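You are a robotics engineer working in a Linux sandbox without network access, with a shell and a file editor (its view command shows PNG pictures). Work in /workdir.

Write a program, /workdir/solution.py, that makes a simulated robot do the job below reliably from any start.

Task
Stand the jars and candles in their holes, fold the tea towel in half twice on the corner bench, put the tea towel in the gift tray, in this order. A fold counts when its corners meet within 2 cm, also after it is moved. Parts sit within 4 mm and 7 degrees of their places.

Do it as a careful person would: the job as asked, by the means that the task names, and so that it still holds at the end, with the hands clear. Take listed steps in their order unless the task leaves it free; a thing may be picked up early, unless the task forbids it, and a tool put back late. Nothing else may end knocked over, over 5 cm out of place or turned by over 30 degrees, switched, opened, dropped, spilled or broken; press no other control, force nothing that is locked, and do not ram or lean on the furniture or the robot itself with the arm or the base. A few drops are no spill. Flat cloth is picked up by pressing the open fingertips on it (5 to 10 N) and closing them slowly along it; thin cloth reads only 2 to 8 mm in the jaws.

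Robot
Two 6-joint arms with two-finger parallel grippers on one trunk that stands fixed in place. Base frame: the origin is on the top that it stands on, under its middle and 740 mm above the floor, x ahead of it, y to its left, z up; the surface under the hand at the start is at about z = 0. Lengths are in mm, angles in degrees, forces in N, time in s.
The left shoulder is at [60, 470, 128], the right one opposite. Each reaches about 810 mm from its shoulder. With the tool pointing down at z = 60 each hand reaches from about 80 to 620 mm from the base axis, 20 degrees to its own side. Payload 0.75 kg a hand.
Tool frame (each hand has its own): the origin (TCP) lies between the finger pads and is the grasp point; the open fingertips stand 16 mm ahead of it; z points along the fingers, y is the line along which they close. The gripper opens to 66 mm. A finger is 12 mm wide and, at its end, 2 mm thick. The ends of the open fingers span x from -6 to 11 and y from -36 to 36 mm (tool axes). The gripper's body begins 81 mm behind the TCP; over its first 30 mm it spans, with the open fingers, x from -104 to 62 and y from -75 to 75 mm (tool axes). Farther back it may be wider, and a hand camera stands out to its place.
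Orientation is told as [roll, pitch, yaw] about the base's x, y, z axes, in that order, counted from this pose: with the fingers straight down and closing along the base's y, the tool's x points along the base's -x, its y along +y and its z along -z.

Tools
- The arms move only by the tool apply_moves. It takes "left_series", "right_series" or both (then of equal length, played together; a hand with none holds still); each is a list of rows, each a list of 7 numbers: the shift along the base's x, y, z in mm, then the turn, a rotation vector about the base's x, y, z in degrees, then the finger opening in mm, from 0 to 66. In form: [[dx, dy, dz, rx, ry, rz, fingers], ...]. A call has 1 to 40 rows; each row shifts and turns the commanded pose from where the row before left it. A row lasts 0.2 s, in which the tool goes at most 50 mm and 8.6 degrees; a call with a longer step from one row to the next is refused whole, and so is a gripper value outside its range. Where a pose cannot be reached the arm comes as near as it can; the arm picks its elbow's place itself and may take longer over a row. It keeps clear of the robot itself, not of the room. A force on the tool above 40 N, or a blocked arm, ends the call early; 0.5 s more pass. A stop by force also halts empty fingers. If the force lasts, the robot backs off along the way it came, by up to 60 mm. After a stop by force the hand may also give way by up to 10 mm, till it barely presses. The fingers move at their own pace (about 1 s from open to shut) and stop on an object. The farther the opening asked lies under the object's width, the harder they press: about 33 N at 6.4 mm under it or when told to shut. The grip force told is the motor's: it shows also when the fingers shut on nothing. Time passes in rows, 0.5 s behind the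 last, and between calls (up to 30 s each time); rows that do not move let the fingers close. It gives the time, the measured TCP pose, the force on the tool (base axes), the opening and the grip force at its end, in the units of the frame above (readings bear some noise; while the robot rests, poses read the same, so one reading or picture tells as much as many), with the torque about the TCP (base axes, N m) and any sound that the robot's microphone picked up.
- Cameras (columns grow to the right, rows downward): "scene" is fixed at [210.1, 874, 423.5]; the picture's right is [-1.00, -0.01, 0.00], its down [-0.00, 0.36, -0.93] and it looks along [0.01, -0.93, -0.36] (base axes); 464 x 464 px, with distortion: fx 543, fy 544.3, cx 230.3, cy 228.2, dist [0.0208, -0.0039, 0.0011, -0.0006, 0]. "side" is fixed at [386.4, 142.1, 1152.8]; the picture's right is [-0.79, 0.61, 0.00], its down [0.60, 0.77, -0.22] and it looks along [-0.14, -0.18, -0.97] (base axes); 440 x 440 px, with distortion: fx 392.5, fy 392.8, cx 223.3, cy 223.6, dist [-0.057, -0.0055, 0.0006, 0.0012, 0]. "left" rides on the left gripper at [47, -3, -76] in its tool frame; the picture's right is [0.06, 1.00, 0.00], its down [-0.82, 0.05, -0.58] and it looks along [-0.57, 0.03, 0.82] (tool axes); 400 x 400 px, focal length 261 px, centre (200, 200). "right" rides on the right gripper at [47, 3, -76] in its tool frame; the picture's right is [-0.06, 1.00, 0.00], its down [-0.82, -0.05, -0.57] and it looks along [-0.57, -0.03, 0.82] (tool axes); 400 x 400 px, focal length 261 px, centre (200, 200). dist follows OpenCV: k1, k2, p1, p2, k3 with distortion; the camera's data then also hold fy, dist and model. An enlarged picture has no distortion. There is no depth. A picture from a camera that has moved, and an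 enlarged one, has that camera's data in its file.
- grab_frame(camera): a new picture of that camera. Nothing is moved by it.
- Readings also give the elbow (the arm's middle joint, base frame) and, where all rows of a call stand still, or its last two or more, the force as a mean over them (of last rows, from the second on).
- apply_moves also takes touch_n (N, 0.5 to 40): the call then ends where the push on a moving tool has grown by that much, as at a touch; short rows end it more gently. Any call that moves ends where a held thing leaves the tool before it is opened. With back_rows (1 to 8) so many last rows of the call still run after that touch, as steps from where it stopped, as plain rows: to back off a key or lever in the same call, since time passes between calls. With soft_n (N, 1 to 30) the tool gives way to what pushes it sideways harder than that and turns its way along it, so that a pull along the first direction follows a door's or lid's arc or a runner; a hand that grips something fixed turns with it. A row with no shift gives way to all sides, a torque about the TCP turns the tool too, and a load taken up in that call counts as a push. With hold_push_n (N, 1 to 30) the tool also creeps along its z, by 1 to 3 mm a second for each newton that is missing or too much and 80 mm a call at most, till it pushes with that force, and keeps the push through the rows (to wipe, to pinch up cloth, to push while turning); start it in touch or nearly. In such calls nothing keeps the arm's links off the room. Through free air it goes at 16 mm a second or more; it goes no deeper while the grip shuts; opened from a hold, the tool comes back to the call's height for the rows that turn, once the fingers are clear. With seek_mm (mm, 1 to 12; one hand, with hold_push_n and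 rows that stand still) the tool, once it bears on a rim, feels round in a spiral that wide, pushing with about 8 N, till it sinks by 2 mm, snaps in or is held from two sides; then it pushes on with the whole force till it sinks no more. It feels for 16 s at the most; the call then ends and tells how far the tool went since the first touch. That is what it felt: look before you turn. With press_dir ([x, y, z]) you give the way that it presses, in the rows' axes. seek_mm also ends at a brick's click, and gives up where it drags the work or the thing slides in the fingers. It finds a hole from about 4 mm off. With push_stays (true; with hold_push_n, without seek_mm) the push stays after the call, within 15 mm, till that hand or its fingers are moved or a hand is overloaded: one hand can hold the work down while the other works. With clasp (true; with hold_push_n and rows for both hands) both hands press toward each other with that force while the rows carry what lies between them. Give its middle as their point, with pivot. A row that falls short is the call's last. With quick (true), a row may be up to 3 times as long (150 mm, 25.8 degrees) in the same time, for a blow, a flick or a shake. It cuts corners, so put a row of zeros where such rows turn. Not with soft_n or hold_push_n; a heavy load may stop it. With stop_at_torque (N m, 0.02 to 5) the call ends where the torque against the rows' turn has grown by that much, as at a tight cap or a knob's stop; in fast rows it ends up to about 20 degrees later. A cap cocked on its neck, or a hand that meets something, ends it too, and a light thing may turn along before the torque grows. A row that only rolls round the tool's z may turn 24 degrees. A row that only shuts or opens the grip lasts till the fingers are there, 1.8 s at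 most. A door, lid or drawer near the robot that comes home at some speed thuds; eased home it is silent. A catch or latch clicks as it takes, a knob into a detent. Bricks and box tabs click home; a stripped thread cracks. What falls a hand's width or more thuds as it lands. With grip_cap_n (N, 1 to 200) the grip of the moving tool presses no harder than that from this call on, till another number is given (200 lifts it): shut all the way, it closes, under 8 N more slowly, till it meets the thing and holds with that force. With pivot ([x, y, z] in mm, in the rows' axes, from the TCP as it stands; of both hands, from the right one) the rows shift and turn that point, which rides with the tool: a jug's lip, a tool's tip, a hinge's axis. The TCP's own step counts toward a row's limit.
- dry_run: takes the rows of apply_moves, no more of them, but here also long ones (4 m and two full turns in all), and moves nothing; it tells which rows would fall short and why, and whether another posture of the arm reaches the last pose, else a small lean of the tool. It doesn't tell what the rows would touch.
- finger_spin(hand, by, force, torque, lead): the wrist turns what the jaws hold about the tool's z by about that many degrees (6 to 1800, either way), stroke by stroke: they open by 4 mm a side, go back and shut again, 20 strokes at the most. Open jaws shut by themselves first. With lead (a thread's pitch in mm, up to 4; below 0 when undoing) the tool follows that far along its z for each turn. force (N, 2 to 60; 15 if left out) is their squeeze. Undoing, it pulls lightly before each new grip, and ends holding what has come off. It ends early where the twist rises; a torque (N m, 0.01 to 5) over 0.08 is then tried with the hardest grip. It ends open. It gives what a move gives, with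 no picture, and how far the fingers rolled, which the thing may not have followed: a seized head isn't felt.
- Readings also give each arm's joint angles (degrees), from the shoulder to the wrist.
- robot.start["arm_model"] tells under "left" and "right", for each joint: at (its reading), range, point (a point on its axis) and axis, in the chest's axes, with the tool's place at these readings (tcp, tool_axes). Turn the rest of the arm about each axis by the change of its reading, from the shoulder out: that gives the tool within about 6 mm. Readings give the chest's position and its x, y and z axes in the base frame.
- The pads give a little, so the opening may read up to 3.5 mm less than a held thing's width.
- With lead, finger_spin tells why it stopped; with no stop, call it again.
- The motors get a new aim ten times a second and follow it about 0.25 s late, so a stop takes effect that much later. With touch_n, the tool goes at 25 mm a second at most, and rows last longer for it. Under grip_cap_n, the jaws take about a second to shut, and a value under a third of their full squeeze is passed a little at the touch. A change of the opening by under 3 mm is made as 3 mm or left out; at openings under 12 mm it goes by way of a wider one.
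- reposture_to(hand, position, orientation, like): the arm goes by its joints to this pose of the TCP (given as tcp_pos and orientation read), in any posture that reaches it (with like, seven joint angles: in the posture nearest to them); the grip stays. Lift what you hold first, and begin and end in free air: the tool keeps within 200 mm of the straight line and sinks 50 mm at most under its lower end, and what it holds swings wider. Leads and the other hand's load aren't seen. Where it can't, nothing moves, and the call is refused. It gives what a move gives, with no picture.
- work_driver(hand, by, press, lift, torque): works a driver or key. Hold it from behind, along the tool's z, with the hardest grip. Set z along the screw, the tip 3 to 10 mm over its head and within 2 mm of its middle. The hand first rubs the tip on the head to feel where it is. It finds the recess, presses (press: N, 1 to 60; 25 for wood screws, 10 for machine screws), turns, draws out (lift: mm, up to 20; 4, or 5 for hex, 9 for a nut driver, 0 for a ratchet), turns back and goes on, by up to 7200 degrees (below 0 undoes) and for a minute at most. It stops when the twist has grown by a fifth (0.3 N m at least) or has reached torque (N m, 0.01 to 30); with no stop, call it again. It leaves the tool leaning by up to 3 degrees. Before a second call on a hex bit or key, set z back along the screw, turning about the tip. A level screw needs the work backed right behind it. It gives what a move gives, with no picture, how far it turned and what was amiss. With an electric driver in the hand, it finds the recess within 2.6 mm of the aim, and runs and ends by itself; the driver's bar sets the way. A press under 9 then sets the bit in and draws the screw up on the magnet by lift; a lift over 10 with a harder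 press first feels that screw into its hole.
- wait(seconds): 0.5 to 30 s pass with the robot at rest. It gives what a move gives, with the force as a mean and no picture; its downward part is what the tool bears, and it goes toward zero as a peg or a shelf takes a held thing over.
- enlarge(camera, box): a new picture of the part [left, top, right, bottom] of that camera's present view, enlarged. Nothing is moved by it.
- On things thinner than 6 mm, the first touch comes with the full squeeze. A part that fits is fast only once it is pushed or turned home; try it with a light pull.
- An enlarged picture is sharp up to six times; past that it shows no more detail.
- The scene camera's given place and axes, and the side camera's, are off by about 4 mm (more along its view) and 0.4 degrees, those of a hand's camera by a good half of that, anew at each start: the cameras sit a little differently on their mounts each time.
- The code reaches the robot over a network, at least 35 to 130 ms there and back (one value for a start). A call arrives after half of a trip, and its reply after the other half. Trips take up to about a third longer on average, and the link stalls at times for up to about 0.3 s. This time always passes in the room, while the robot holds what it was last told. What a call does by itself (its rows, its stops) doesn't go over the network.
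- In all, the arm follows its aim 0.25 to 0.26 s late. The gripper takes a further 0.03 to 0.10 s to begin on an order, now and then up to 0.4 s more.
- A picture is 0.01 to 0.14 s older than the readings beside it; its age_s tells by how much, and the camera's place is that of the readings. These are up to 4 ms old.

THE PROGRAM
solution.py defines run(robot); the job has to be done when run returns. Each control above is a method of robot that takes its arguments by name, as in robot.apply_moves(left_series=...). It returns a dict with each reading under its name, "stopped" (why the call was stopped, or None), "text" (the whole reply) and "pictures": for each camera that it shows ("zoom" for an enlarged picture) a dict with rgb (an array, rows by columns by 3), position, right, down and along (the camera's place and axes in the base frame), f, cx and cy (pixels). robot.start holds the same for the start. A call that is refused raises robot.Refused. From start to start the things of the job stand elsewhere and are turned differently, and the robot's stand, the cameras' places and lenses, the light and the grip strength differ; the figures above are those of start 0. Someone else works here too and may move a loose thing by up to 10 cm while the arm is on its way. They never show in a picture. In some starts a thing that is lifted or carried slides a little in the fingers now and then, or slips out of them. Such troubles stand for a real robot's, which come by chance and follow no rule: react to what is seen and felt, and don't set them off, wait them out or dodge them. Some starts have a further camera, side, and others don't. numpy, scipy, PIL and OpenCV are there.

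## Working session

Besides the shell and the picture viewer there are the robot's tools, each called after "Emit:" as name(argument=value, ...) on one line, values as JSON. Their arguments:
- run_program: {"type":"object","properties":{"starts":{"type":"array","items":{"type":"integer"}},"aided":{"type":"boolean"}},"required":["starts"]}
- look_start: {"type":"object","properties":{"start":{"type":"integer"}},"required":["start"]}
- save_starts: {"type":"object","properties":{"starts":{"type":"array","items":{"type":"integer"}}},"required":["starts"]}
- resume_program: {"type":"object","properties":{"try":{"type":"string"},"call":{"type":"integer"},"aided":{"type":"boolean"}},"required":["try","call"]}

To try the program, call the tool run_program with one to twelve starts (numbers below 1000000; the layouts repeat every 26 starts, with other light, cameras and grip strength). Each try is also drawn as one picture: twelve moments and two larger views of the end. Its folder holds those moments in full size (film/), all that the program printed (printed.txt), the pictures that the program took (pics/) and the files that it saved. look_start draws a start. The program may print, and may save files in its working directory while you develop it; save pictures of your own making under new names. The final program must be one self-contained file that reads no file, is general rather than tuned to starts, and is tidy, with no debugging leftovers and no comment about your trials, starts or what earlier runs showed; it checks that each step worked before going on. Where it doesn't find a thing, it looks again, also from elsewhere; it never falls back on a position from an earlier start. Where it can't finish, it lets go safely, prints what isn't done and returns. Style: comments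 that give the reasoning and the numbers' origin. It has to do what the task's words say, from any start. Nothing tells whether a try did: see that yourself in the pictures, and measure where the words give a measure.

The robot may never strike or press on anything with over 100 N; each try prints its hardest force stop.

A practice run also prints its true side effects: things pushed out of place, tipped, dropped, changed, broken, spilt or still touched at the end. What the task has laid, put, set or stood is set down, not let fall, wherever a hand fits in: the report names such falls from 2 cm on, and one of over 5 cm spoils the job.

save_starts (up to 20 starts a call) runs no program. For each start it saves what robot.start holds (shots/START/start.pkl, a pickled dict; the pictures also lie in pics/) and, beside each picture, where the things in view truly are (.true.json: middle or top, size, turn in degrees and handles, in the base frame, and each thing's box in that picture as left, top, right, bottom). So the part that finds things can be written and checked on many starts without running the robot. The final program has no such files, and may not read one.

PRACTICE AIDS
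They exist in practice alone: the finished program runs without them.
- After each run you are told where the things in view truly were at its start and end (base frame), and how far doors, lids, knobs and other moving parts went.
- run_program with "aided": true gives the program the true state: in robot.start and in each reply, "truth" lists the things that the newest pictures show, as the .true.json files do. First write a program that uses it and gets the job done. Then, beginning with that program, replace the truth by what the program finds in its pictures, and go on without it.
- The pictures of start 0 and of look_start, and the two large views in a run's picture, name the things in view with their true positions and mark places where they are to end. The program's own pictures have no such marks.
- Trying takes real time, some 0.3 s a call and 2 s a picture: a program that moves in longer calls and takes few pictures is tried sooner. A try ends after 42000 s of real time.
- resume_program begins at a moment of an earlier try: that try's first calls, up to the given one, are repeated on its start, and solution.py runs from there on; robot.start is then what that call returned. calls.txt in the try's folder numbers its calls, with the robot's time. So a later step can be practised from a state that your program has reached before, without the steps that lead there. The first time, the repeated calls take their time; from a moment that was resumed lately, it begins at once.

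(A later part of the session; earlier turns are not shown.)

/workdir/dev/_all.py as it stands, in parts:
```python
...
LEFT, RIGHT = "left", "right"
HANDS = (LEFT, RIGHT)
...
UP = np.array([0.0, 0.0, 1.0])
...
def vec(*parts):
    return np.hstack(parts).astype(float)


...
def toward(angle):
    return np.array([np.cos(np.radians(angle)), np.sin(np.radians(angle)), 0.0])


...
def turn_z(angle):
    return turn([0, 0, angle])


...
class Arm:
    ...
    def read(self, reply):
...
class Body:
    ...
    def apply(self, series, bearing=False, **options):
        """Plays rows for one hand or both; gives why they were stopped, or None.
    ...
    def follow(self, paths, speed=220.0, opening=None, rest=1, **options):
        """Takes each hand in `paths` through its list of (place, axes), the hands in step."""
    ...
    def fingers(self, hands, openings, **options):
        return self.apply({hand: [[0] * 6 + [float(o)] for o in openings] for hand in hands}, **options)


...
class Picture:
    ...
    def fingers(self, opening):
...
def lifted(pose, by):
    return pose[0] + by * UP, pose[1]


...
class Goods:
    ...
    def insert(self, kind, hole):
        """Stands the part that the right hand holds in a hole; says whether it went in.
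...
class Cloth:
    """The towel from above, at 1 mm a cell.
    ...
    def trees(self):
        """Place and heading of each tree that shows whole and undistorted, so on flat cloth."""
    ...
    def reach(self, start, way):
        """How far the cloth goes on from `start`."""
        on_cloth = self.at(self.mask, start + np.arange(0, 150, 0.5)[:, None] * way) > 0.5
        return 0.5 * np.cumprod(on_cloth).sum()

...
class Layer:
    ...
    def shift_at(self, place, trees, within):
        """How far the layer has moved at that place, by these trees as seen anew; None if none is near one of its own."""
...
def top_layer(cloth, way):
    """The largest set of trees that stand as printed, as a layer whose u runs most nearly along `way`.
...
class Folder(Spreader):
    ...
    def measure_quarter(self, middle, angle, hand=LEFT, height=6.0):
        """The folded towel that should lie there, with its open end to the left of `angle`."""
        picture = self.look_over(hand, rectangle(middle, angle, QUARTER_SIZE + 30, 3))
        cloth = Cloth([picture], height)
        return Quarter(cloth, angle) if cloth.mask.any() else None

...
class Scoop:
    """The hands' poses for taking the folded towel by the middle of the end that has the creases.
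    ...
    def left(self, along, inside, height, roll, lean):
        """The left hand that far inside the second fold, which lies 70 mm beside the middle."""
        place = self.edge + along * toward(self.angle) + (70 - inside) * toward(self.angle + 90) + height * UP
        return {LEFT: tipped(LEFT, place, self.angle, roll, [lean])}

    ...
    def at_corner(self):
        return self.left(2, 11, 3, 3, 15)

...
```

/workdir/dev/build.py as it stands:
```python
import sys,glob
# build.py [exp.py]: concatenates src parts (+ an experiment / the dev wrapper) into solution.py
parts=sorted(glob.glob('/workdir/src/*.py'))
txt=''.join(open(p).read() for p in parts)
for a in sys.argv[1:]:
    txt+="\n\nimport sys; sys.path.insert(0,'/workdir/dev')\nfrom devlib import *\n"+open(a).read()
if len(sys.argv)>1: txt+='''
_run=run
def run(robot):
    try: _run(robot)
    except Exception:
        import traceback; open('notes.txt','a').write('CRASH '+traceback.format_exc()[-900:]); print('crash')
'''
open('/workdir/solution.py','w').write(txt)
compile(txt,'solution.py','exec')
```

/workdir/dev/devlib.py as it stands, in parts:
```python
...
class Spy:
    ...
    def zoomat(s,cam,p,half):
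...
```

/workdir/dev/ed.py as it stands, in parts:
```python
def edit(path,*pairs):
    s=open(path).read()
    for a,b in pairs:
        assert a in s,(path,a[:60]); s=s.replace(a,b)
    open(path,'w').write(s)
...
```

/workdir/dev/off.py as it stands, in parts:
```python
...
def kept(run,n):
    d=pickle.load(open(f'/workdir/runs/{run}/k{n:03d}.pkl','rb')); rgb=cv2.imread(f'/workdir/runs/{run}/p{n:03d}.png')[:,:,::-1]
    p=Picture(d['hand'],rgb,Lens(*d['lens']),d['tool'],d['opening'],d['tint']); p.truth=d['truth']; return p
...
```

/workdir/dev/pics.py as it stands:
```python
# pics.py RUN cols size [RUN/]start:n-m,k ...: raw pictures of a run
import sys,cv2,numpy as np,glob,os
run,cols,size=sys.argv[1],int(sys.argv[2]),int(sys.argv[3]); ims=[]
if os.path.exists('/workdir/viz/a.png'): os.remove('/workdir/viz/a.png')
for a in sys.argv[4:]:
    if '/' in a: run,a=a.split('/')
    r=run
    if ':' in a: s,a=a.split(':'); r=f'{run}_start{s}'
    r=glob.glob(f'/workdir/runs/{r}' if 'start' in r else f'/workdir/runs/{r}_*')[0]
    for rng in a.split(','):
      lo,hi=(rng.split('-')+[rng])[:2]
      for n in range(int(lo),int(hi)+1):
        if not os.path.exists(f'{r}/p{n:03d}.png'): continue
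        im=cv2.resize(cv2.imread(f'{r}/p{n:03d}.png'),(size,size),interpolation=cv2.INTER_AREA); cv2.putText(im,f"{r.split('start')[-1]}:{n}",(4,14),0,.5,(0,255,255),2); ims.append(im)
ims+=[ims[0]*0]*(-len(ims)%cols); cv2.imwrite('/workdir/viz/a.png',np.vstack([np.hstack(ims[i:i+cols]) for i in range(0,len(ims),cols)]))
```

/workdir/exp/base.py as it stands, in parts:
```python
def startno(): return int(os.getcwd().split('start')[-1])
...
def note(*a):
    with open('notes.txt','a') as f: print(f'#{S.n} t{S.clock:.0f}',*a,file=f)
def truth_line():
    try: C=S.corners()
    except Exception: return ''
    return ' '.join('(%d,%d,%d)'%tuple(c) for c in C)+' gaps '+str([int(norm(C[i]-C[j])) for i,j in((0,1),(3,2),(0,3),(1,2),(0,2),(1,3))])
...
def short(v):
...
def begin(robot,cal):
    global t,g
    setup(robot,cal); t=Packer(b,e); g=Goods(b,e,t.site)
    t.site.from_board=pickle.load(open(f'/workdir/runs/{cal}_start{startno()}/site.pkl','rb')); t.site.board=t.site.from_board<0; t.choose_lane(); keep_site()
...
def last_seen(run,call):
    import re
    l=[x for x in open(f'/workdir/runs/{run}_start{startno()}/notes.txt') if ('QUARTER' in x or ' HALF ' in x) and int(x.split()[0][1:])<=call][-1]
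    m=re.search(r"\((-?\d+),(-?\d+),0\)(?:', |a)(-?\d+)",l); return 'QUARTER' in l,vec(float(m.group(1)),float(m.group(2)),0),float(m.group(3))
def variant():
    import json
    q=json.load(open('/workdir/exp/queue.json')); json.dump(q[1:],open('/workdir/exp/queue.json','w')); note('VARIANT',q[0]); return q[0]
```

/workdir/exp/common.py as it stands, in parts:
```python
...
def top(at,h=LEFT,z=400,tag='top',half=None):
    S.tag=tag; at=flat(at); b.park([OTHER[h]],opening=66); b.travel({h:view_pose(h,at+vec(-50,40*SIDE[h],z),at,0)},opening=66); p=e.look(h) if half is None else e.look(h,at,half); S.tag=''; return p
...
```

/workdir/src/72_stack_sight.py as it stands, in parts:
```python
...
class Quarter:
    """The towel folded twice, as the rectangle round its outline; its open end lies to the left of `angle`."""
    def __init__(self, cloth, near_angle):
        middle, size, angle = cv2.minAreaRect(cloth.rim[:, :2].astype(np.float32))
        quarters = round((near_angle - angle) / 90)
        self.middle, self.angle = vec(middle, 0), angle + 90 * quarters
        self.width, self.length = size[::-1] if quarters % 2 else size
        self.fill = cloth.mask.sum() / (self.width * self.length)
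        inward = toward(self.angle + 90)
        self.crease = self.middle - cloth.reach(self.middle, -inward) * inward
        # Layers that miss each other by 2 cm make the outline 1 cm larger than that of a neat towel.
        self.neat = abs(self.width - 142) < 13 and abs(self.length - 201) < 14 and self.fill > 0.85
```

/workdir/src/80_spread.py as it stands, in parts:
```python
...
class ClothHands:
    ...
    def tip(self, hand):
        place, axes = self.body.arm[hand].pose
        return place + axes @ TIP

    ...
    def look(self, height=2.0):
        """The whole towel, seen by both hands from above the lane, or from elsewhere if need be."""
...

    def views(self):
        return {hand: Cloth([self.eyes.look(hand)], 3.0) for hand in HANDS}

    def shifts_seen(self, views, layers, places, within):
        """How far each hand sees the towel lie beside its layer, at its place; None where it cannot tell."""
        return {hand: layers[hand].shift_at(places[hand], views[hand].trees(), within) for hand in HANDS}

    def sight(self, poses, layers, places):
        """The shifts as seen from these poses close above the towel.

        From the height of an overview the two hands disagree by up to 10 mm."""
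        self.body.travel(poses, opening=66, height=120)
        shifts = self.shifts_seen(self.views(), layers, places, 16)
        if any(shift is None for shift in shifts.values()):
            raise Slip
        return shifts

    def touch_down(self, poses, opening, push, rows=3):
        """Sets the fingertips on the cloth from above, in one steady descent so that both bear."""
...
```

```bash
cd /workdir && cat > dev/t103.py <<'EOF'
import sys; sys.path.insert(0,'/workdir/dev')
from off import *
d,n=sys.argv[1],int(sys.argv[2])
p=kept(d,n); c=Cloth([p],4.0)
i=np.argwhere(c.seen); m=np.argwhere(c.mask).mean(0).astype(int)
sl=(slice(max(m[0]-150,0),m[0]+150),slice(max(m[1]-150,0),m[1]+150))
im=np.dstack([c.whiteness.clip(0,1)*255,c.mask*255,c.seen*120]).astype(np.uint8)[sl]
im=cv2.resize(im,(400,400)); raw=[cv2.resize(cv2.imread(f'/workdir/runs/{d}/p{k:03d}.png'),(400,400)) for k in range(n,n+4) if os.path.exists(f'/workdir/runs/{d}/p{k:03d}.png')]
cv2.imwrite('/workdir/viz/a.png',np.hstack([im]+raw))
EOF
python3 dev/t103.py 137_start69 2
```

```text
Traceback (most recent call last):
  File "/workdir/dev/t103.py", line 8, in <module>
    im=cv2.resize(im,(400,400)); raw=[cv2.resize(cv2.imread(f'/workdir/runs/{d}/p{k:03d}.png'),(400,400)) for k in range(n,n+4) if os.path.exists(f'/workdir/runs/{d}/p{k:03d}.png')]
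                                                                                                                                   ^^
NameError: name 'os' is not defined. Did you forget to import 'os'?
```

View /workdir/viz/a.png

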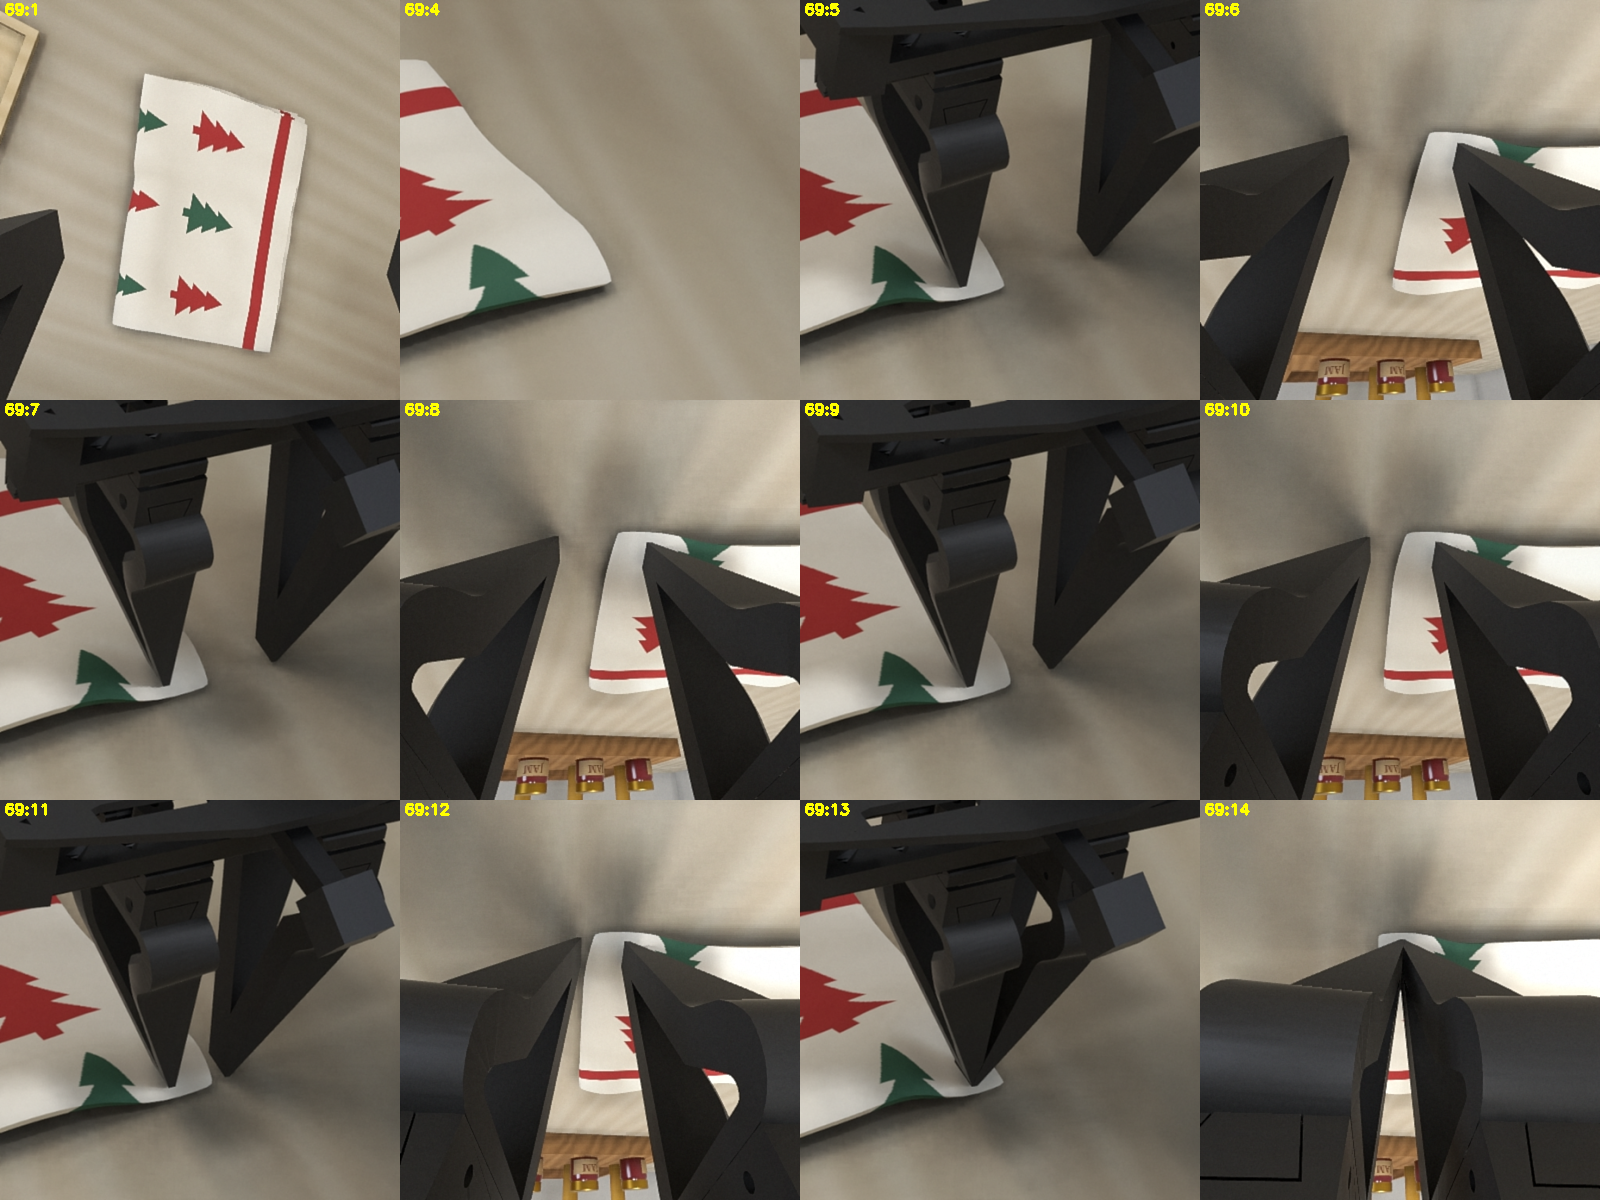

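```bash
cd /workdir && rm viz/a.png; sed -i '1s/import sys;/import sys,os;/' dev/t103.py && python3 dev/t103.py 137_start69 2
```

```text
(no output)
```

View /workdir/viz/a.png

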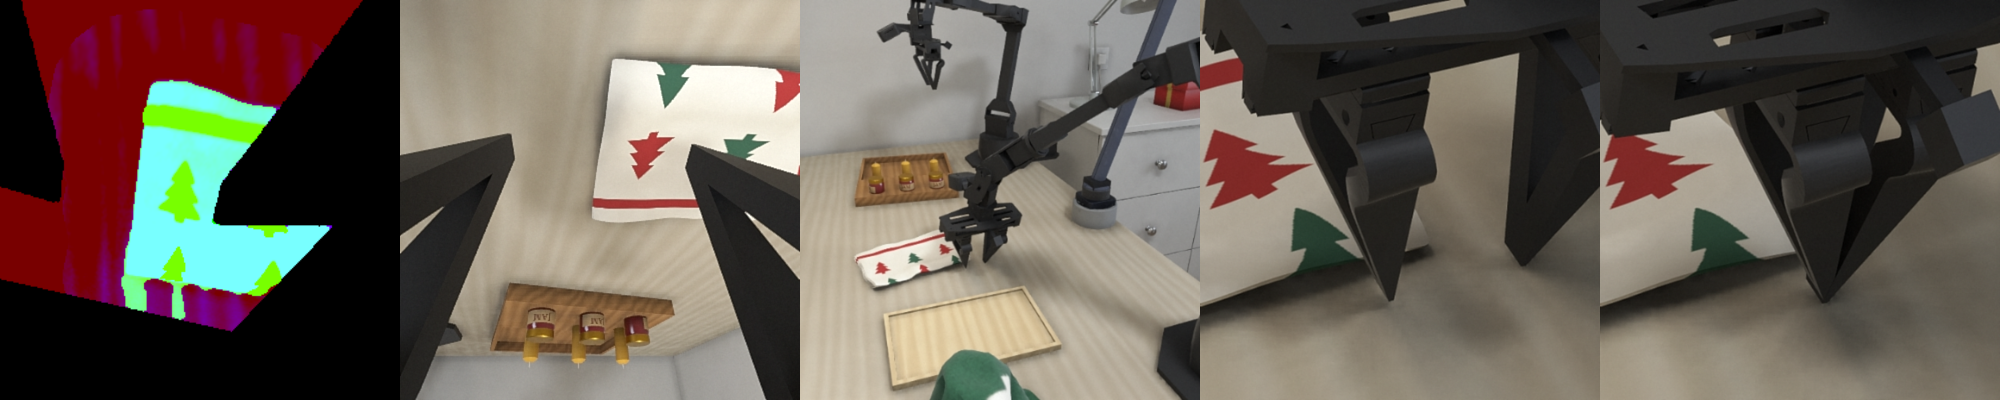

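```bash
cd /workdir && sed -n 123,166p src/70_cloth_sight.py; sed -n 225,302p src/70_cloth_sight.py
```

```text
    def trees(self):
        """Place and heading of each tree that shows whole and undistorted, so on flat cloth."""
        stencil = Plan((-45, -45), (45, 45), 0.5)
        shape = cv2.fillPoly(np.zeros(stencil.shape, np.float32), [stencil.cell(TREE).round().astype(np.int32)], 1)
        found = []
        for piece in pieces(self.ink, 0.7 * TREE_AREA):
            points = self.plan.xy[piece]
            if len(points) > 1.5 * TREE_AREA:
                continue
            middle = points.mean(0)
            inside = lambda angle: sample(shape, stencil.cell((points - middle) @ turn_z(angle)[:2, :2])).sum()
            angle = max(range(0, 360, 6), key=inside)
            angle = max(range(angle - 4, angle + 5), key=inside)
            if inside(angle) > 0.7 * (len(points) + TREE_AREA - inside(angle)):
                found.append((vec(middle, 0), angle))
        return found

    def trace_stripe(self, start, way):
        """The stripe's middle line in steps of 5 mm, as far as it is even and nearly straight."""
        line, offsets, red = [start], np.arange(-12, 12.1, 0.5), self.red.astype(np.float32)
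        while len(line) < LENGTH / 5:
            ahead, across = line[-1] + 5 * way, np.cross(UP, way)
            runs, _ = ndimage.label(sample(red, self.plan.cell(ahead + offsets[:, None] * across)) > 0.5)
            run = offsets[runs == runs[len(runs) // 2]]
            if not runs[len(runs) // 2] or abs(np.ptp(run) - STRIPE_WIDTH) > 3.5 or abs(run.mean()) > 2:
                break
            line.append(ahead + run.mean() * across)
            way = unit(2 * way + unit(line[-1] - line[max(len(line) - 4, 0)]))
        return np.array(line)

    def stripe_lines(self):
        """The middle lines of the even stretches of stripe."""
        red, lines = self.plan.xy[self.red], []
        seeds = self.plan.xy[self.stripes() & (abs(distance_to(~self.red) - STRIPE_WIDTH / 2) < 1.2)]
        while len(seeds):
            seed = seeds[len(seeds) // 2]
            near = red[np.linalg.norm(red - seed, axis=1) < 14]
            start, way = vec(near.mean(0), 0), vec(np.linalg.eigh(np.cov(near.T))[1][:, 1], 0)
            line = np.vstack([self.trace_stripe(start, -way)[:0:-1], self.trace_stripe(start, way)])
            seeds = seeds[np.linalg.norm(seeds[:, None] - np.vstack([seed, line[:, :2]]), axis=2).min(1) > 8]
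            if len(line) > 6:
                lines.append(line)
        return lines

    def __init__(self, own, places):
        self.own, self.places = own, places
        a, b = own - own.mean(0), (places - places.mean(0))[:, :2]
        self.angle = heading(((a * b).sum(), (a[:, 0] * b[:, 1] - a[:, 1] * b[:, 0]).sum()))
        self.u, self.v = toward(self.angle), toward(self.angle + 90)
        # The weave shears by a few degrees; that is allowed for as far as the trees tell of it.
        rigid = np.array([self.u, self.v])
        self.weave = rigid + np.linalg.solve(a.T @ a + 2000 * np.eye(2), a.T @ (raised(b, 0) - a @ rigid))
        self.origin = places.mean(0) - own.mean(0) @ self.weave
        self.misfit = places - self.origin - own @ self.weave
        self.shear = wrap(heading(self.weave[0]) - heading(self.weave[1]) + 90)

    def counted_from(self, u):
        return Layer(self.own - [u, 0], self.places)

    def face_up(self, cloth):
        """The trees are red and green by turns; on the face, they point to the left as seen from the end with red corners."""
        turns = np.round(self.own[:, 0] / np.diff(TREE_COLUMNS)[0] - 0.5) + (abs(self.own[:, 1]) < 30)
        red_corners = ((cloth.at(cloth.red, self.places) - 0.5) * (-1) ** turns).sum() > 0
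        return red_corners == (self.own[0, 1] in TREE_ROWS)

    def shift_at(self, place, trees, within):
        """How far the layer has moved at that place, by these trees as seen anew; None if none is near one of its own."""
        pairs = [(old, new - old, wrap(2 * (angle - heading(self.weave[1]))) / 2)
                 for new, angle in trees for old in self.places if norm(new - old) < within]
        if not pairs:
            return None
        olds, shifts, turns = map(np.array, zip(*pairs))
        weights = (np.linalg.norm(olds - place, axis=1) + 30) ** -3
        weights /= weights.sum()
        levers = olds - weights @ olds
        # A tree's heading tells as much about a turn as its place does on a lever of 25 mm.
        turned = weights @ (np.cross(levers, shifts)[:, 2] + 25 ** 2 * np.radians(turns)) / (weights @ (levers ** 2).sum(1) + 25 ** 2)
        return weights @ shifts + turned * np.cross(UP, place - weights @ olds)

    def at(self, u, v):
        """Where that point of the cloth lies, going mostly by the trees nearest to it."""
        own = np.stack(np.broadcast_arrays(u, v), -1)
        weights = (((own[..., None, :] - self.own) ** 2).sum(-1) + 30 ** 2) ** -2.0
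        return self.origin + own @ self.weave + weights @ self.misfit / weights.sum(-1)[..., None]


def top_layer(cloth, way):
    """The largest set of trees that stand as printed, as a layer whose u runs most nearly along `way`.

    Its first column is taken for the towel's first."""
    trees = cloth.trees()
    places = np.array([place for place, _ in trees])
    pitch = vec(np.diff(TREE_COLUMNS)[0], np.diff(TREE_ROWS)[0])
    best = []
    for first, (_, angle) in enumerate(trees):
        alike = np.array([abs(wrap(other - angle)) < 15 for _, other in trees])
        grid, across = {first: np.zeros(2)}, angle
        # Grown from tree to neighbouring tree, so that a slight bend does not add up.
        for _ in range(6):
            for known, new in product(list(grid), np.flatnonzero(alike)):
                step = (places[new] - places[known]) @ np.array([toward(across - 90), toward(across)]).T
                cells = np.round(step / pitch)
                if new not in grid and abs(cells).max() == 1 and norm(step - cells * pitch) < 6 + 2 * (len(grid) < 2):
                    grid[new] = grid[known] + cells
            if len(grid) > 1:
                across = Layer(np.array(list(grid.values())) * pitch, places[list(grid)]).angle + 90
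        best = max(best, list(grid.items()), key=len)
    if len(best) < 2:
        return None
    cells, places = np.array([cell for _, cell in best]), places[[index for index, _ in best]]
    cells -= cells.min(0)
    if cells[:, 1].max() > 2:
        return None

    def stripes_shown(layer):
        return sum(cloth.at(cloth.red, layer.at(np.arange(10, 180, 5), side * (WIDTH / 2 - STRIPE_INSET))).mean()
                   for side in (1, -1))

    sign = np.sign(Layer(cells * pitch, places).u @ way)
    us = TREE_COLUMNS[0] + (sign * cells[:, 0] - (sign * cells[:, 0]).min()) * pitch[0]
    return max((Layer(np.c_[us, sign * TREE_ROWS[cells[:, 1].astype(int) + row]], places)
                for row in range(3 - int(cells[:, 1].max()))), key=stripes_shown)
```

```bash
cd /workdir && cat dev/ed.py && python3 - <<'EOF'
import sys; sys.path.insert(0,'dev')
from ed import *
edit('src/80_spread.py','''    def views(self):
        return {hand: Cloth([self.eyes.look(hand)], 3.0) for hand in HANDS}
''','''    def views(self, hands=HANDS):
        return {hand: Cloth([self.eyes.look(hand)], 3.0) for hand in hands}
''')
edit('src/80_spread.py','''views[hand].trees(), within) for hand in HANDS}''','''views[hand].trees(), within) for hand in views}''')
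edit('src/80_spread.py','''self.shifts_seen(self.views(), layers, places, 16)''','''self.shifts_seen(self.views(poses), layers, places, 16)''')
edit('src/72_stack_sight.py','''        inward = toward(self.angle + 90)
        self.crease = self.middle - cloth.reach(self.middle, -inward) * inward
''','''        inward, left = toward(self.angle + 90), toward(self.angle + 180)
        self.top = top_layer(cloth, inward)
        # The middle of the end that has the creases, and the corner where they meet the second fold.
        self.crease = self.middle - cloth.reach(self.middle, -inward) * inward
        side = self.crease + 15 * inward + cloth.reach(self.crease + 15 * inward, left) * left
        self.corner = side + (25 - cloth.reach(side + 25 * inward - 12 * left, -inward)) * inward
''')
EOF
cat > exp/e8.py <<'EOF'
def run(robot):
    begin(robot,'134'); t.has_hung=True
    _,m,a=last_seen('134',{52:391,69:428,56:760}[startno()])
    anchor,inside,roll,op=variant()
    q=t.measure_quarter(m,a)
    scoop=Scoop(q.crease,q.angle+90); inw,left=toward(scoop.angle),toward(scoop.angle+90)
    sh=t.sight({LEFT:lifted(scoop.at_corner()[LEFT],70)},{LEFT:q.top},{LEFT:q.corner})[LEFT]
    note('shift',turn_z(-scoop.angle)@sh,turn_z(-scoop.angle)@(q.corner-q.crease))
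    scoop=Scoop(q.corner+sh-70*left,scoop.angle)
    p=scoop.edge+50*left+15*UP+10*inw
    def peek():
        S.zoomat('scene',p,55); note('L',short(turn_z(-scoop.angle)@(t.tip(LEFT)-scoop.edge)),L.opening,truth_line())
    S.grab_frame(camera='scene')
    t.touch_down(scoop.left(anchor-op/2,inside,3,roll,15),op,6); peek()
    openings=[*range(op,11,-4),0]
    rows=[vec(inw*(x-y)/2,0,0,0,y).tolist() for x,y in zip(openings,openings[1:])]
    if b.apply({LEFT:rows},hold_push_n=6): b.fingers([LEFT],[0,0])
    peek()
    b.follow(dict((h,[v]) for h,v in scoop.left(anchor+2,inside+6,42,-15,35).items()),speed=80); peek()
EOF
sed -i "s/    S.grab_frame(camera='scene')\n//" exp/e8.py; sed -i "/S.grab_frame(camera='scene')/d" exp/e8.py
echo '[[24,11,3,40],[24,11,9,40],[31,11,9,44],[44,11,6,56]]' > exp/queue.json; python3 dev/build.py exp/base.py exp/e8.py
```

```text
def edit(path,*pairs):
    s=open(path).read()
    for a,b in pairs:
        assert a in s,(path,a[:60]); s=s.replace(a,b)
    open(path,'w').write(s)
def between(path,a,b,new):
    s=open(path).read(); i=s.index(a); j=s.index(b,i) if b else len(s); open(path,'w').write(s[:i]+new+s[j:])
Traceback (most recent call last):
  File "<stdin>", line 3, in <module>
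  File "/workdir/dev/ed.py", line 3, in edit
    for a,b in pairs:
        ^^^
ValueError: too many values to unpack (expected 2)
```

Emit:
resume_program(try="134_start69", call=428, aided=true)

```text
start 69: the program ran to its end; ended at 738 s after 2 calls; force stops 0; side effects: none; picture: runs/138_start69/film.png
truly, at the start (base frame, mm): gift tray middle [362.0, -348.0, 12.0], turned -8.0 degrees; jam jar middle [308.0, 301.0, 33.0], turned -92.0 degrees; jam jar middle [382.0, 298.0, 33.0], turned -92.0 degrees; jam jar middle [456.0, 296.0, 33.0], turned -92.0 degrees; beeswax candle middle [305.0, 233.0, 41.0], turned -92.0 degrees; beeswax candle middle [407.0, 242.0, 41.0], turned -120.0 degrees; beeswax candle middle [475.0, 240.0, 41.0], turned -57.0 degrees; tea towel middle [435.0, -110.0, 24.0], its own corners [[457.0, -2.0, 1.0], [385.0, -119.0, 1.0], [444.0, -226.0, 25.0], [543.0, -23.0, 4.0]], 23% lying open; corner bench top [350.0, -72.0, 0.0], turned -90.0 degrees; gift tray top [355.0, -405.0, 6.0], turned -8.0 degrees; plywood goods board middle [381.0, 267.0, 5.0], turned -92.0 degrees; green t-shirt middle [428.0, 460.0, 35.0], its own corners (two of the hem, then the upper outer ends) [[331.0, 439.0, 2.0], [421.0, 425.0, 1.0], [500.0, 389.0, 1.0], [394.0, 558.0, 1.0]], the middle of its top edge [526.0, 499.0, 8.0], 22% lying open
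truly, at the end (base frame, mm): gift tray middle [366.0, -399.0, 12.0], turned -8.0 degrees; jam jar middle [456.0, -289.0, 33.0], turned 87.0 degrees; jam jar middle [309.0, -268.0, 33.0], turned -179.0 degrees; jam jar middle [383.0, -278.0, 33.0], turned 162.0 degrees; beeswax candle middle [449.0, -348.0, 41.0], turned -178.0 degrees; beeswax candle middle [300.0, -327.0, 41.0], turned 163.0 degrees; beeswax candle middle [374.0, -338.0, 41.0], turned -133.0 degrees; tea towel middle [428.0, 24.0, 4.0], its own corners [[532.0, -13.0, 2.0], [531.0, -21.0, 2.0], [527.0, -24.0, 3.0], [524.0, -21.0, 5.0]], 26% lying open; corner bench top [350.0, -72.0, 0.0], turned -90.0 degrees; gift tray top [358.0, -455.0, 6.0], turned -8.0 degrees; plywood goods board middle [381.0, 267.0, 5.0], turned -92.0 degrees
crash
```

Emit:
resume_program(try="134_start69", call=428, aided=true)

```text
start 69: the program ran to its end; ended at 738 s after 2 calls; force stops 0; side effects: none; picture: runs/139_start69/film.png
truly, at the start (base frame, mm): gift tray middle [362.0, -348.0, 12.0], turned -8.0 degrees; jam jar middle [308.0, 301.0, 33.0], turned -92.0 degrees; jam jar middle [382.0, 298.0, 33.0], turned -92.0 degrees; jam jar middle [456.0, 296.0, 33.0], turned -92.0 degrees; beeswax candle middle [305.0, 233.0, 41.0], turned -92.0 degrees; beeswax candle middle [407.0, 242.0, 41.0], turned -120.0 degrees; beeswax candle middle [475.0, 240.0, 41.0], turned -57.0 degrees; tea towel middle [435.0, -110.0, 24.0], its own corners [[457.0, -2.0, 1.0], [385.0, -119.0, 1.0], [444.0, -226.0, 25.0], [543.0, -23.0, 4.0]], 23% lying open; corner bench top [350.0, -72.0, 0.0], turned -90.0 degrees; gift tray top [355.0, -405.0, 6.0], turned -8.0 degrees; plywood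 goods board middle [381.0, 267.0, 5.0], turned -92.0 degrees; green t-shirt middle [428.0, 460.0, 35.0], its own corners (two of the hem, then the upper outer ends) [[331.0, 439.0, 2.0], [421.0, 425.0, 1.0], [500.0, 389.0, 1.0], [394.0, 558.0, 1.0]], the middle of its top edge [526.0, 499.0, 8.0], 22% lying open
truly, at the end (base frame, mm): gift tray middle [366.0, -399.0, 12.0], turned -8.0 degrees; jam jar middle [456.0, -289.0, 33.0], turned 87.0 degrees; jam jar middle [309.0, -268.0, 33.0], turned -179.0 degrees; jam jar middle [383.0, -278.0, 33.0], turned 162.0 degrees; beeswax candle middle [449.0, -348.0, 41.0], turned -178.0 degrees; beeswax candle middle [300.0, -327.0, 41.0], turned 163.0 degrees; beeswax candle middle [374.0, -338.0, 41.0], turned -133.0 degrees; tea towel middle [428.0, 24.0, 4.0], its own corners [[532.0, -13.0, 2.0], [531.0, -21.0, 2.0], [527.0, -24.0, 3.0], [524.0, -21.0, 5.0]], 26% lying open; corner bench top [350.0, -72.0, 0.0], turned -90.0 degrees; gift tray top [358.0, -455.0, 6.0], turned -8.0 degrees; plywood goods board middle [381.0, 267.0, 5.0], turned -92.0 degrees
crash
```

Emit:
resume_program(try="134_start69", call=428, aided=true)

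```text
start 69: the program ran to its end; ended at 738 s after 2 calls; force stops 0; side effects: none; picture: runs/140_start69/film.png
truly, at the start (base frame, mm): gift tray middle [362.0, -348.0, 12.0], turned -8.0 degrees; jam jar middle [308.0, 301.0, 33.0], turned -92.0 degrees; jam jar middle [382.0, 298.0, 33.0], turned -92.0 degrees; jam jar middle [456.0, 296.0, 33.0], turned -92.0 degrees; beeswax candle middle [305.0, 233.0, 41.0], turned -92.0 degrees; beeswax candle middle [407.0, 242.0, 41.0], turned -120.0 degrees; beeswax candle middle [475.0, 240.0, 41.0], turned -57.0 degrees; tea towel middle [435.0, -110.0, 24.0], its own corners [[457.0, -2.0, 1.0], [385.0, -119.0, 1.0], [444.0, -226.0, 25.0], [543.0, -23.0, 4.0]], 23% lying open; corner bench top [350.0, -72.0, 0.0], turned -90.0 degrees; gift tray top [355.0, -405.0, 6.0], turned -8.0 degrees; plywood goods board middle [381.0, 267.0, 5.0], turned -92.0 degrees; green t-shirt middle [428.0, 460.0, 35.0], its own corners (two of the hem, then the upper outer ends) [[331.0, 439.0, 2.0], [421.0, 425.0, 1.0], [500.0, 389.0, 1.0], [394.0, 558.0, 1.0]], the middle of its top edge [526.0, 499.0, 8.0], 22% lying open
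truly, at the end (base frame, mm): gift tray middle [366.0, -399.0, 12.0], turned -8.0 degrees; jam jar middle [456.0, -289.0, 33.0], turned 87.0 degrees; jam jar middle [309.0, -268.0, 33.0], turned -179.0 degrees; jam jar middle [383.0, -278.0, 33.0], turned 162.0 degrees; beeswax candle middle [449.0, -348.0, 41.0], turned -178.0 degrees; beeswax candle middle [300.0, -327.0, 41.0], turned 163.0 degrees; beeswax candle middle [374.0, -338.0, 41.0], turned -133.0 degrees; tea towel middle [428.0, 24.0, 4.0], its own corners [[532.0, -13.0, 2.0], [531.0, -21.0, 2.0], [527.0, -24.0, 3.0], [524.0, -21.0, 5.0]], 26% lying open; corner bench top [350.0, -72.0, 0.0], turned -90.0 degrees; gift tray top [358.0, -455.0, 6.0], turned -8.0 degrees; plywood goods board middle [381.0, 267.0, 5.0], turned -92.0 degrees
crash
```

Emit:
resume_program(try="134_start69", call=428, aided=true)

```text
start 69: the program ran to its end; ended at 738 s after 2 calls; force stops 0; side effects: none; picture: runs/141_start69/film.png
truly, at the start (base frame, mm): gift tray middle [362.0, -348.0, 12.0], turned -8.0 degrees; jam jar middle [308.0, 301.0, 33.0], turned -92.0 degrees; jam jar middle [382.0, 298.0, 33.0], turned -92.0 degrees; jam jar middle [456.0, 296.0, 33.0], turned -92.0 degrees; beeswax candle middle [305.0, 233.0, 41.0], turned -92.0 degrees; beeswax candle middle [407.0, 242.0, 41.0], turned -120.0 degrees; beeswax candle middle [475.0, 240.0, 41.0], turned -57.0 degrees; tea towel middle [435.0, -110.0, 24.0], its own corners [[457.0, -2.0, 1.0], [385.0, -119.0, 1.0], [444.0, -226.0, 25.0], [543.0, -23.0, 4.0]], 23% lying open; corner bench top [350.0, -72.0, 0.0], turned -90.0 degrees; gift tray top [355.0, -405.0, 6.0], turned -8.0 degrees; plywood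 goods board middle [381.0, 267.0, 5.0], turned -92.0 degrees; green t-shirt middle [428.0, 460.0, 35.0], its own corners (two of the hem, then the upper outer ends) [[331.0, 439.0, 2.0], [421.0, 425.0, 1.0], [500.0, 389.0, 1.0], [394.0, 558.0, 1.0]], the middle of its top edge [526.0, 499.0, 8.0], 22% lying open
truly, at the end (base frame, mm): gift tray middle [366.0, -399.0, 12.0], turned -8.0 degrees; jam jar middle [456.0, -289.0, 33.0], turned 87.0 degrees; jam jar middle [309.0, -268.0, 33.0], turned -179.0 degrees; jam jar middle [383.0, -278.0, 33.0], turned 162.0 degrees; beeswax candle middle [449.0, -348.0, 41.0], turned -178.0 degrees; beeswax candle middle [300.0, -327.0, 41.0], turned 163.0 degrees; beeswax candle middle [374.0, -338.0, 41.0], turned -133.0 degrees; tea towel middle [428.0, 24.0, 4.0], its own corners [[532.0, -13.0, 2.0], [531.0, -21.0, 2.0], [527.0, -24.0, 3.0], [524.0, -21.0, 5.0]], 26% lying open; corner bench top [350.0, -72.0, 0.0], turned -90.0 degrees; gift tray top [358.0, -455.0, 6.0], turned -8.0 degrees; plywood goods board middle [381.0, 267.0, 5.0], turned -92.0 degrees
crash
```

```bash
cd /workdir; for r in 138 139 140 141; do grep -v -E "QUARTER|sight" runs/${r}_start69/notes.txt | cut -c1-130; done; python3 dev/pics.py 138 6 300 69:4-6 139/69:4-6 140/69:4-6 141/69:4-6
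```

```text
#0 t736 VARIANT [24, 11, 3, 40]
CRASH Traceback (most recent call last):
  File "solution.py", line 3116, in run
    try: _run(robot)
         ~~~~^^^^^^^
  File "solution.py", line 3101, in run
                                                               ^^^^^
AttributeError: 'Quarter' object has no attribute 'top'
#0 t736 VARIANT [24, 11, 9, 40]
CRASH Traceback (most recent call last):
  File "solution.py", line 3116, in run
    try: _run(robot)
         ~~~~^^^^^^^
  File "solution.py", line 3101, in run
                                                               ^^^^^
AttributeError: 'Quarter' object has no attribute 'top'
#0 t736 VARIANT [31, 11, 9, 44]
CRASH Traceback (most recent call last):
  File "solution.py", line 3116, in run
    try: _run(robot)
         ~~~~^^^^^^^
  File "solution.py", line 3101, in run
                                                               ^^^^^
AttributeError: 'Quarter' object has no attribute 'top'
#0 t736 VARIANT [44, 11, 6, 56]
CRASH Traceback (most recent call last):
  File "solution.py", line 3116, in run
    try: _run(robot)
         ~~~~^^^^^^^
  File "solution.py", line 3101, in run
                                                               ^^^^^
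AttributeError: 'Quarter' object has no attribute 'top'Traceback (most recent call last):
  File "/workdir/dev/pics.py", line 15, in <module>
    ims+=[ims[0]*0]*(-len(ims)%cols); cv2.imwrite('/workdir/viz/a.png',np.vstack([np.hstack(ims[i:i+cols]) for i in range(0,len(ims),cols)]))
          ~~~^^^
IndexError: list index out of range
```

View /workdir/viz/a.png

```text
The path /workdir/viz/a.png does not exist. Please provide a valid path.
```

```bash
cd /workdir && python3 - <<'EOF'
import sys; sys.path.insert(0,'dev')
from ed import *
edit('src/80_spread.py',('''    def views(self):
        return {hand: Cloth([self.eyes.look(hand)], 3.0) for hand in HANDS}
''','''    def views(self, hands=HANDS):
        return {hand: Cloth([self.eyes.look(hand)], 3.0) for hand in hands}
'''),('''views[hand].trees(), within) for hand in HANDS}''','''views[hand].trees(), within) for hand in views}'''),
('''self.shifts_seen(self.views(), layers, places, 16)''','''self.shifts_seen(self.views(poses), layers, places, 16)'''))
edit('src/72_stack_sight.py',('''        inward = toward(self.angle + 90)
        self.crease = self.middle - cloth.reach(self.middle, -inward) * inward
''','''        inward, left = toward(self.angle + 90), toward(self.angle + 180)
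        self.top = top_layer(cloth, inward)
        # The middle of the end that has the creases, and the corner where they meet the second fold.
        self.crease = self.middle - cloth.reach(self.middle, -inward) * inward
        side = self.crease + 15 * inward + cloth.reach(self.crease + 15 * inward, left) * left
        self.corner = side + (25 - cloth.reach(side + 25 * inward - 12 * left, -inward)) * inward
'''))
EOF
echo '[[24,11,3,40],[24,11,9,40],[31,11,9,44],[44,11,6,56]]' > exp/queue.json; python3 dev/build.py exp/base.py exp/e8.py
cat > dev/t104.py <<'EOF'
import sys,re,os; sys.path.insert(0,'/workdir/dev')
from off import *
for d in sorted(sum([glob.glob(f'/workdir/runs/{r}_start*') for r in sys.argv[1:]],[])):
    try: lines=open(d+'/notes.txt').read().split('\n')
    except: continue
    for i,l in enumerate(lines):
        m=re.search(r"QUARTER \[(\d+)\] \('\((-?\d+),(-?\d+),0\)', (-?\d+)",l)
        if m and -110<int(m.group(4))<-30 and int(m.group(3))>-150:
            p=kept(d.split('/')[-1],int(m.group(1))); cloth=Cloth([p],6.0); q=Quarter(cloth,int(m.group(4)))
            print(d.split('/')[-1],l.split()[0],'trees',len(cloth.trees()),q.top and len(q.top.own),(turn_z(-q.angle-90)@(q.corner-q.crease)).round(1)); break
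EOF
python3 dev/t104.py 134 128; python3 - <<'EOF'
import sys; sys.path.insert(0,'/workdir/dev')
from off import *
q=Quarter(Cloth([kept('137_start69',1)],6.0),-79); print(q.top.shift_at(q.corner,Cloth([kept('137_start69',2)],3.0).trees(),16))
EOF
```

```text
128_start10 #199 trees 3 3 [-1.  67.5  0. ]
128_start12 #190 trees 3 3 [-3.  67.5  0. ]
128_start18 #298 trees 3 3 [ 1.  65.5  0. ]
128_start24 #195 trees 3 3 [ 0. 68.  0.]
128_start3 #196 trees 3 3 [ 1.5 68.   0. ]
128_start5 #199 trees 3 3 [ 2.5 69.   0. ]
134_start52 #391 trees 3 3 [ 2. 69.  0.]
134_start53 #471 trees 3 3 [ 2. 66.  0.]
134_start56 #472 trees 0 None [ 2.5 67.5  0. ]
134_start58 #429 trees 3 3 [ 2. 66.  0.]
134_start60 #426 trees 3 3 [ 3.  69.5  0. ]
134_start66 #441 trees 2 2 [-2. 67.  0.]
134_start67 #476 trees 3 3 [ 1. 69.  0.]
134_start69 #428 trees 3 3 [ 2.  68.5  0. ]
[10.8  -1.77  0.  ]
```

Emit:
resume_program(try="134_start69", call=428, aided=true)

```text
start 69: the program ran to its end; ended at 752 s after 14 calls; force stops 0; side effects: tea towel is still touched; picture: runs/142_start69/film.png
truly, at the start (base frame, mm): gift tray middle [362.0, -348.0, 12.0], turned -8.0 degrees; jam jar middle [308.0, 301.0, 33.0], turned -92.0 degrees; jam jar middle [382.0, 298.0, 33.0], turned -92.0 degrees; jam jar middle [456.0, 296.0, 33.0], turned -92.0 degrees; beeswax candle middle [305.0, 233.0, 41.0], turned -92.0 degrees; beeswax candle middle [407.0, 242.0, 41.0], turned -120.0 degrees; beeswax candle middle [475.0, 240.0, 41.0], turned -57.0 degrees; tea towel middle [435.0, -110.0, 24.0], its own corners [[457.0, -2.0, 1.0], [385.0, -119.0, 1.0], [444.0, -226.0, 25.0], [543.0, -23.0, 4.0]], 23% lying open; corner bench top [350.0, -72.0, 0.0], turned -90.0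 degrees; gift tray top [355.0, -405.0, 6.0], turned -8.0 degrees; plywood goods board middle [381.0, 267.0, 5.0], turned -92.0 degrees; green t-shirt middle [428.0, 460.0, 35.0], its own corners (two of the hem, then the upper outer ends) [[331.0, 439.0, 2.0], [421.0, 425.0, 1.0], [500.0, 389.0, 1.0], [394.0, 558.0, 1.0]], the middle of its top edge [526.0, 499.0, 8.0], 22% lying open
truly, at the end (base frame, mm): gift tray middle [366.0, -399.0, 12.0], turned -8.0 degrees; jam jar middle [456.0, -289.0, 33.0], turned 87.0 degrees; jam jar middle [309.0, -268.0, 33.0], turned -179.0 degrees; jam jar middle [383.0, -278.0, 33.0], turned 162.0 degrees; beeswax candle middle [449.0, -348.0, 41.0], turned -178.0 degrees; beeswax candle middle [300.0, -327.0, 41.0], turned 163.0 degrees; beeswax candle middle [374.0, -338.0, 41.0], turned -133.0 degrees; tea towel middle [429.0, 28.0, 9.0], its own corners [[529.0, -16.0, 2.0], [528.0, -24.0, 2.0], [522.0, -27.0, 3.0], [520.0, -24.0, 5.0]], 25% lying open; corner bench top [350.0, -72.0, 0.0], turned -90.0 degrees; gift tray top [358.0, -455.0, 6.0], turned -8.0 degrees; plywood goods board middle [381.0, 267.0, 5.0], turned -92.0 degrees; green t-shirt middle [428.0, 460.0, 35.0], its own corners (two of the hem, then the upper outer ends) [[331.0, 439.0, 2.0], [421.0, 425.0, 1.0], [500.0, 389.0, 1.0], [394.0, 558.0, 1.0]], the middle of its top edge [526.0, 499.0, 8.0], 22% lying open
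```

Emit:
resume_program(try="134_start69", call=428, aided=true)

```text
start 69: the program ran to its end; ended at 752 s after 14 calls; force stops 0; side effects: tea towel is still touched; picture: runs/143_start69/film.png
truly, at the start (base frame, mm): gift tray middle [362.0, -348.0, 12.0], turned -8.0 degrees; jam jar middle [308.0, 301.0, 33.0], turned -92.0 degrees; jam jar middle [382.0, 298.0, 33.0], turned -92.0 degrees; jam jar middle [456.0, 296.0, 33.0], turned -92.0 degrees; beeswax candle middle [305.0, 233.0, 41.0], turned -92.0 degrees; beeswax candle middle [407.0, 242.0, 41.0], turned -120.0 degrees; beeswax candle middle [475.0, 240.0, 41.0], turned -57.0 degrees; tea towel middle [435.0, -110.0, 24.0], its own corners [[457.0, -2.0, 1.0], [385.0, -119.0, 1.0], [444.0, -226.0, 25.0], [543.0, -23.0, 4.0]], 23% lying open; corner bench top [350.0, -72.0, 0.0], turned -90.0 degrees; gift tray top [355.0, -405.0, 6.0], turned -8.0 degrees; plywood goods board middle [381.0, 267.0, 5.0], turned -92.0 degrees; green t-shirt middle [428.0, 460.0, 35.0], its own corners (two of the hem, then the upper outer ends) [[331.0, 439.0, 2.0], [421.0, 425.0, 1.0], [500.0, 389.0, 1.0], [394.0, 558.0, 1.0]], the middle of its top edge [526.0, 499.0, 8.0], 22% lying open
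truly, at the end (base frame, mm): gift tray middle [366.0, -399.0, 12.0], turned -8.0 degrees; jam jar middle [456.0, -289.0, 33.0], turned 87.0 degrees; jam jar middle [309.0, -268.0, 33.0], turned -179.0 degrees; jam jar middle [383.0, -278.0, 33.0], turned 162.0 degrees; beeswax candle middle [449.0, -348.0, 41.0], turned -178.0 degrees; beeswax candle middle [300.0, -327.0, 41.0], turned 163.0 degrees; beeswax candle middle [374.0, -338.0, 41.0], turned -133.0 degrees; tea towel middle [432.0, 26.0, 9.0], its own corners [[533.0, -15.0, 2.0], [532.0, -22.0, 2.0], [527.0, -26.0, 3.0], [524.0, -23.0, 5.0]], 25% lying open; corner bench top [350.0, -72.0, 0.0], turned -90.0 degrees; gift tray top [358.0, -455.0, 6.0], turned -8.0 degrees; plywood goods board middle [381.0, 267.0, 5.0], turned -92.0 degrees; green t-shirt middle [428.0, 460.0, 35.0], its own corners (two of the hem, then the upper outer ends) [[331.0, 439.0, 2.0], [421.0, 425.0, 1.0], [500.0, 389.0, 1.0], [394.0, 558.0, 1.0]], the middle of its top edge [526.0, 499.0, 8.0], 22% lying open
```

Emit:
resume_program(try="134_start69", call=428, aided=true)

```text
start 69: the program ran to its end; ended at 753 s after 14 calls; force stops 0; side effects: tea towel is still touched; picture: runs/144_start69/film.png
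truly, at the start (base frame, mm): gift tray middle [362.0, -348.0, 12.0], turned -8.0 degrees; jam jar middle [308.0, 301.0, 33.0], turned -92.0 degrees; jam jar middle [382.0, 298.0, 33.0], turned -92.0 degrees; jam jar middle [456.0, 296.0, 33.0], turned -92.0 degrees; beeswax candle middle [305.0, 233.0, 41.0], turned -92.0 degrees; beeswax candle middle [407.0, 242.0, 41.0], turned -120.0 degrees; beeswax candle middle [475.0, 240.0, 41.0], turned -57.0 degrees; tea towel middle [435.0, -110.0, 24.0], its own corners [[457.0, -2.0, 1.0], [385.0, -119.0, 1.0], [444.0, -226.0, 25.0], [543.0, -23.0, 4.0]], 23% lying open; corner bench top [350.0, -72.0, 0.0], turned -90.0 degrees; gift tray top [355.0, -405.0, 6.0], turned -8.0 degrees; plywood goods board middle [381.0, 267.0, 5.0], turned -92.0 degrees; green t-shirt middle [428.0, 460.0, 35.0], its own corners (two of the hem, then the upper outer ends) [[331.0, 439.0, 2.0], [421.0, 425.0, 1.0], [500.0, 389.0, 1.0], [394.0, 558.0, 1.0]], the middle of its top edge [526.0, 499.0, 8.0], 22% lying open
truly, at the end (base frame, mm): gift tray middle [366.0, -399.0, 12.0], turned -8.0 degrees; jam jar middle [456.0, -289.0, 33.0], turned 87.0 degrees; jam jar middle [309.0, -268.0, 33.0], turned -179.0 degrees; jam jar middle [383.0, -278.0, 33.0], turned 162.0 degrees; beeswax candle middle [449.0, -348.0, 41.0], turned -178.0 degrees; beeswax candle middle [300.0, -327.0, 41.0], turned 163.0 degrees; beeswax candle middle [374.0, -338.0, 41.0], turned -133.0 degrees; tea towel middle [427.0, 30.0, 13.0], its own corners [[526.0, -15.0, 2.0], [524.0, -23.0, 3.0], [519.0, -26.0, 3.0], [515.0, -23.0, 5.0]], 23% lying open; corner bench top [350.0, -72.0, 0.0], turned -90.0 degrees; gift tray top [358.0, -455.0, 6.0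], turned -8.0 degrees; plywood goods board middle [381.0, 267.0, 5.0], turned -92.0 degrees; green t-shirt middle [428.0, 460.0, 35.0], its own corners (two of the hem, then the upper outer ends) [[331.0, 439.0, 2.0], [421.0, 425.0, 1.0], [500.0, 389.0, 1.0], [394.0, 558.0, 1.0]], the middle of its top edge [526.0, 499.0, 8.0], 22% lying open
```

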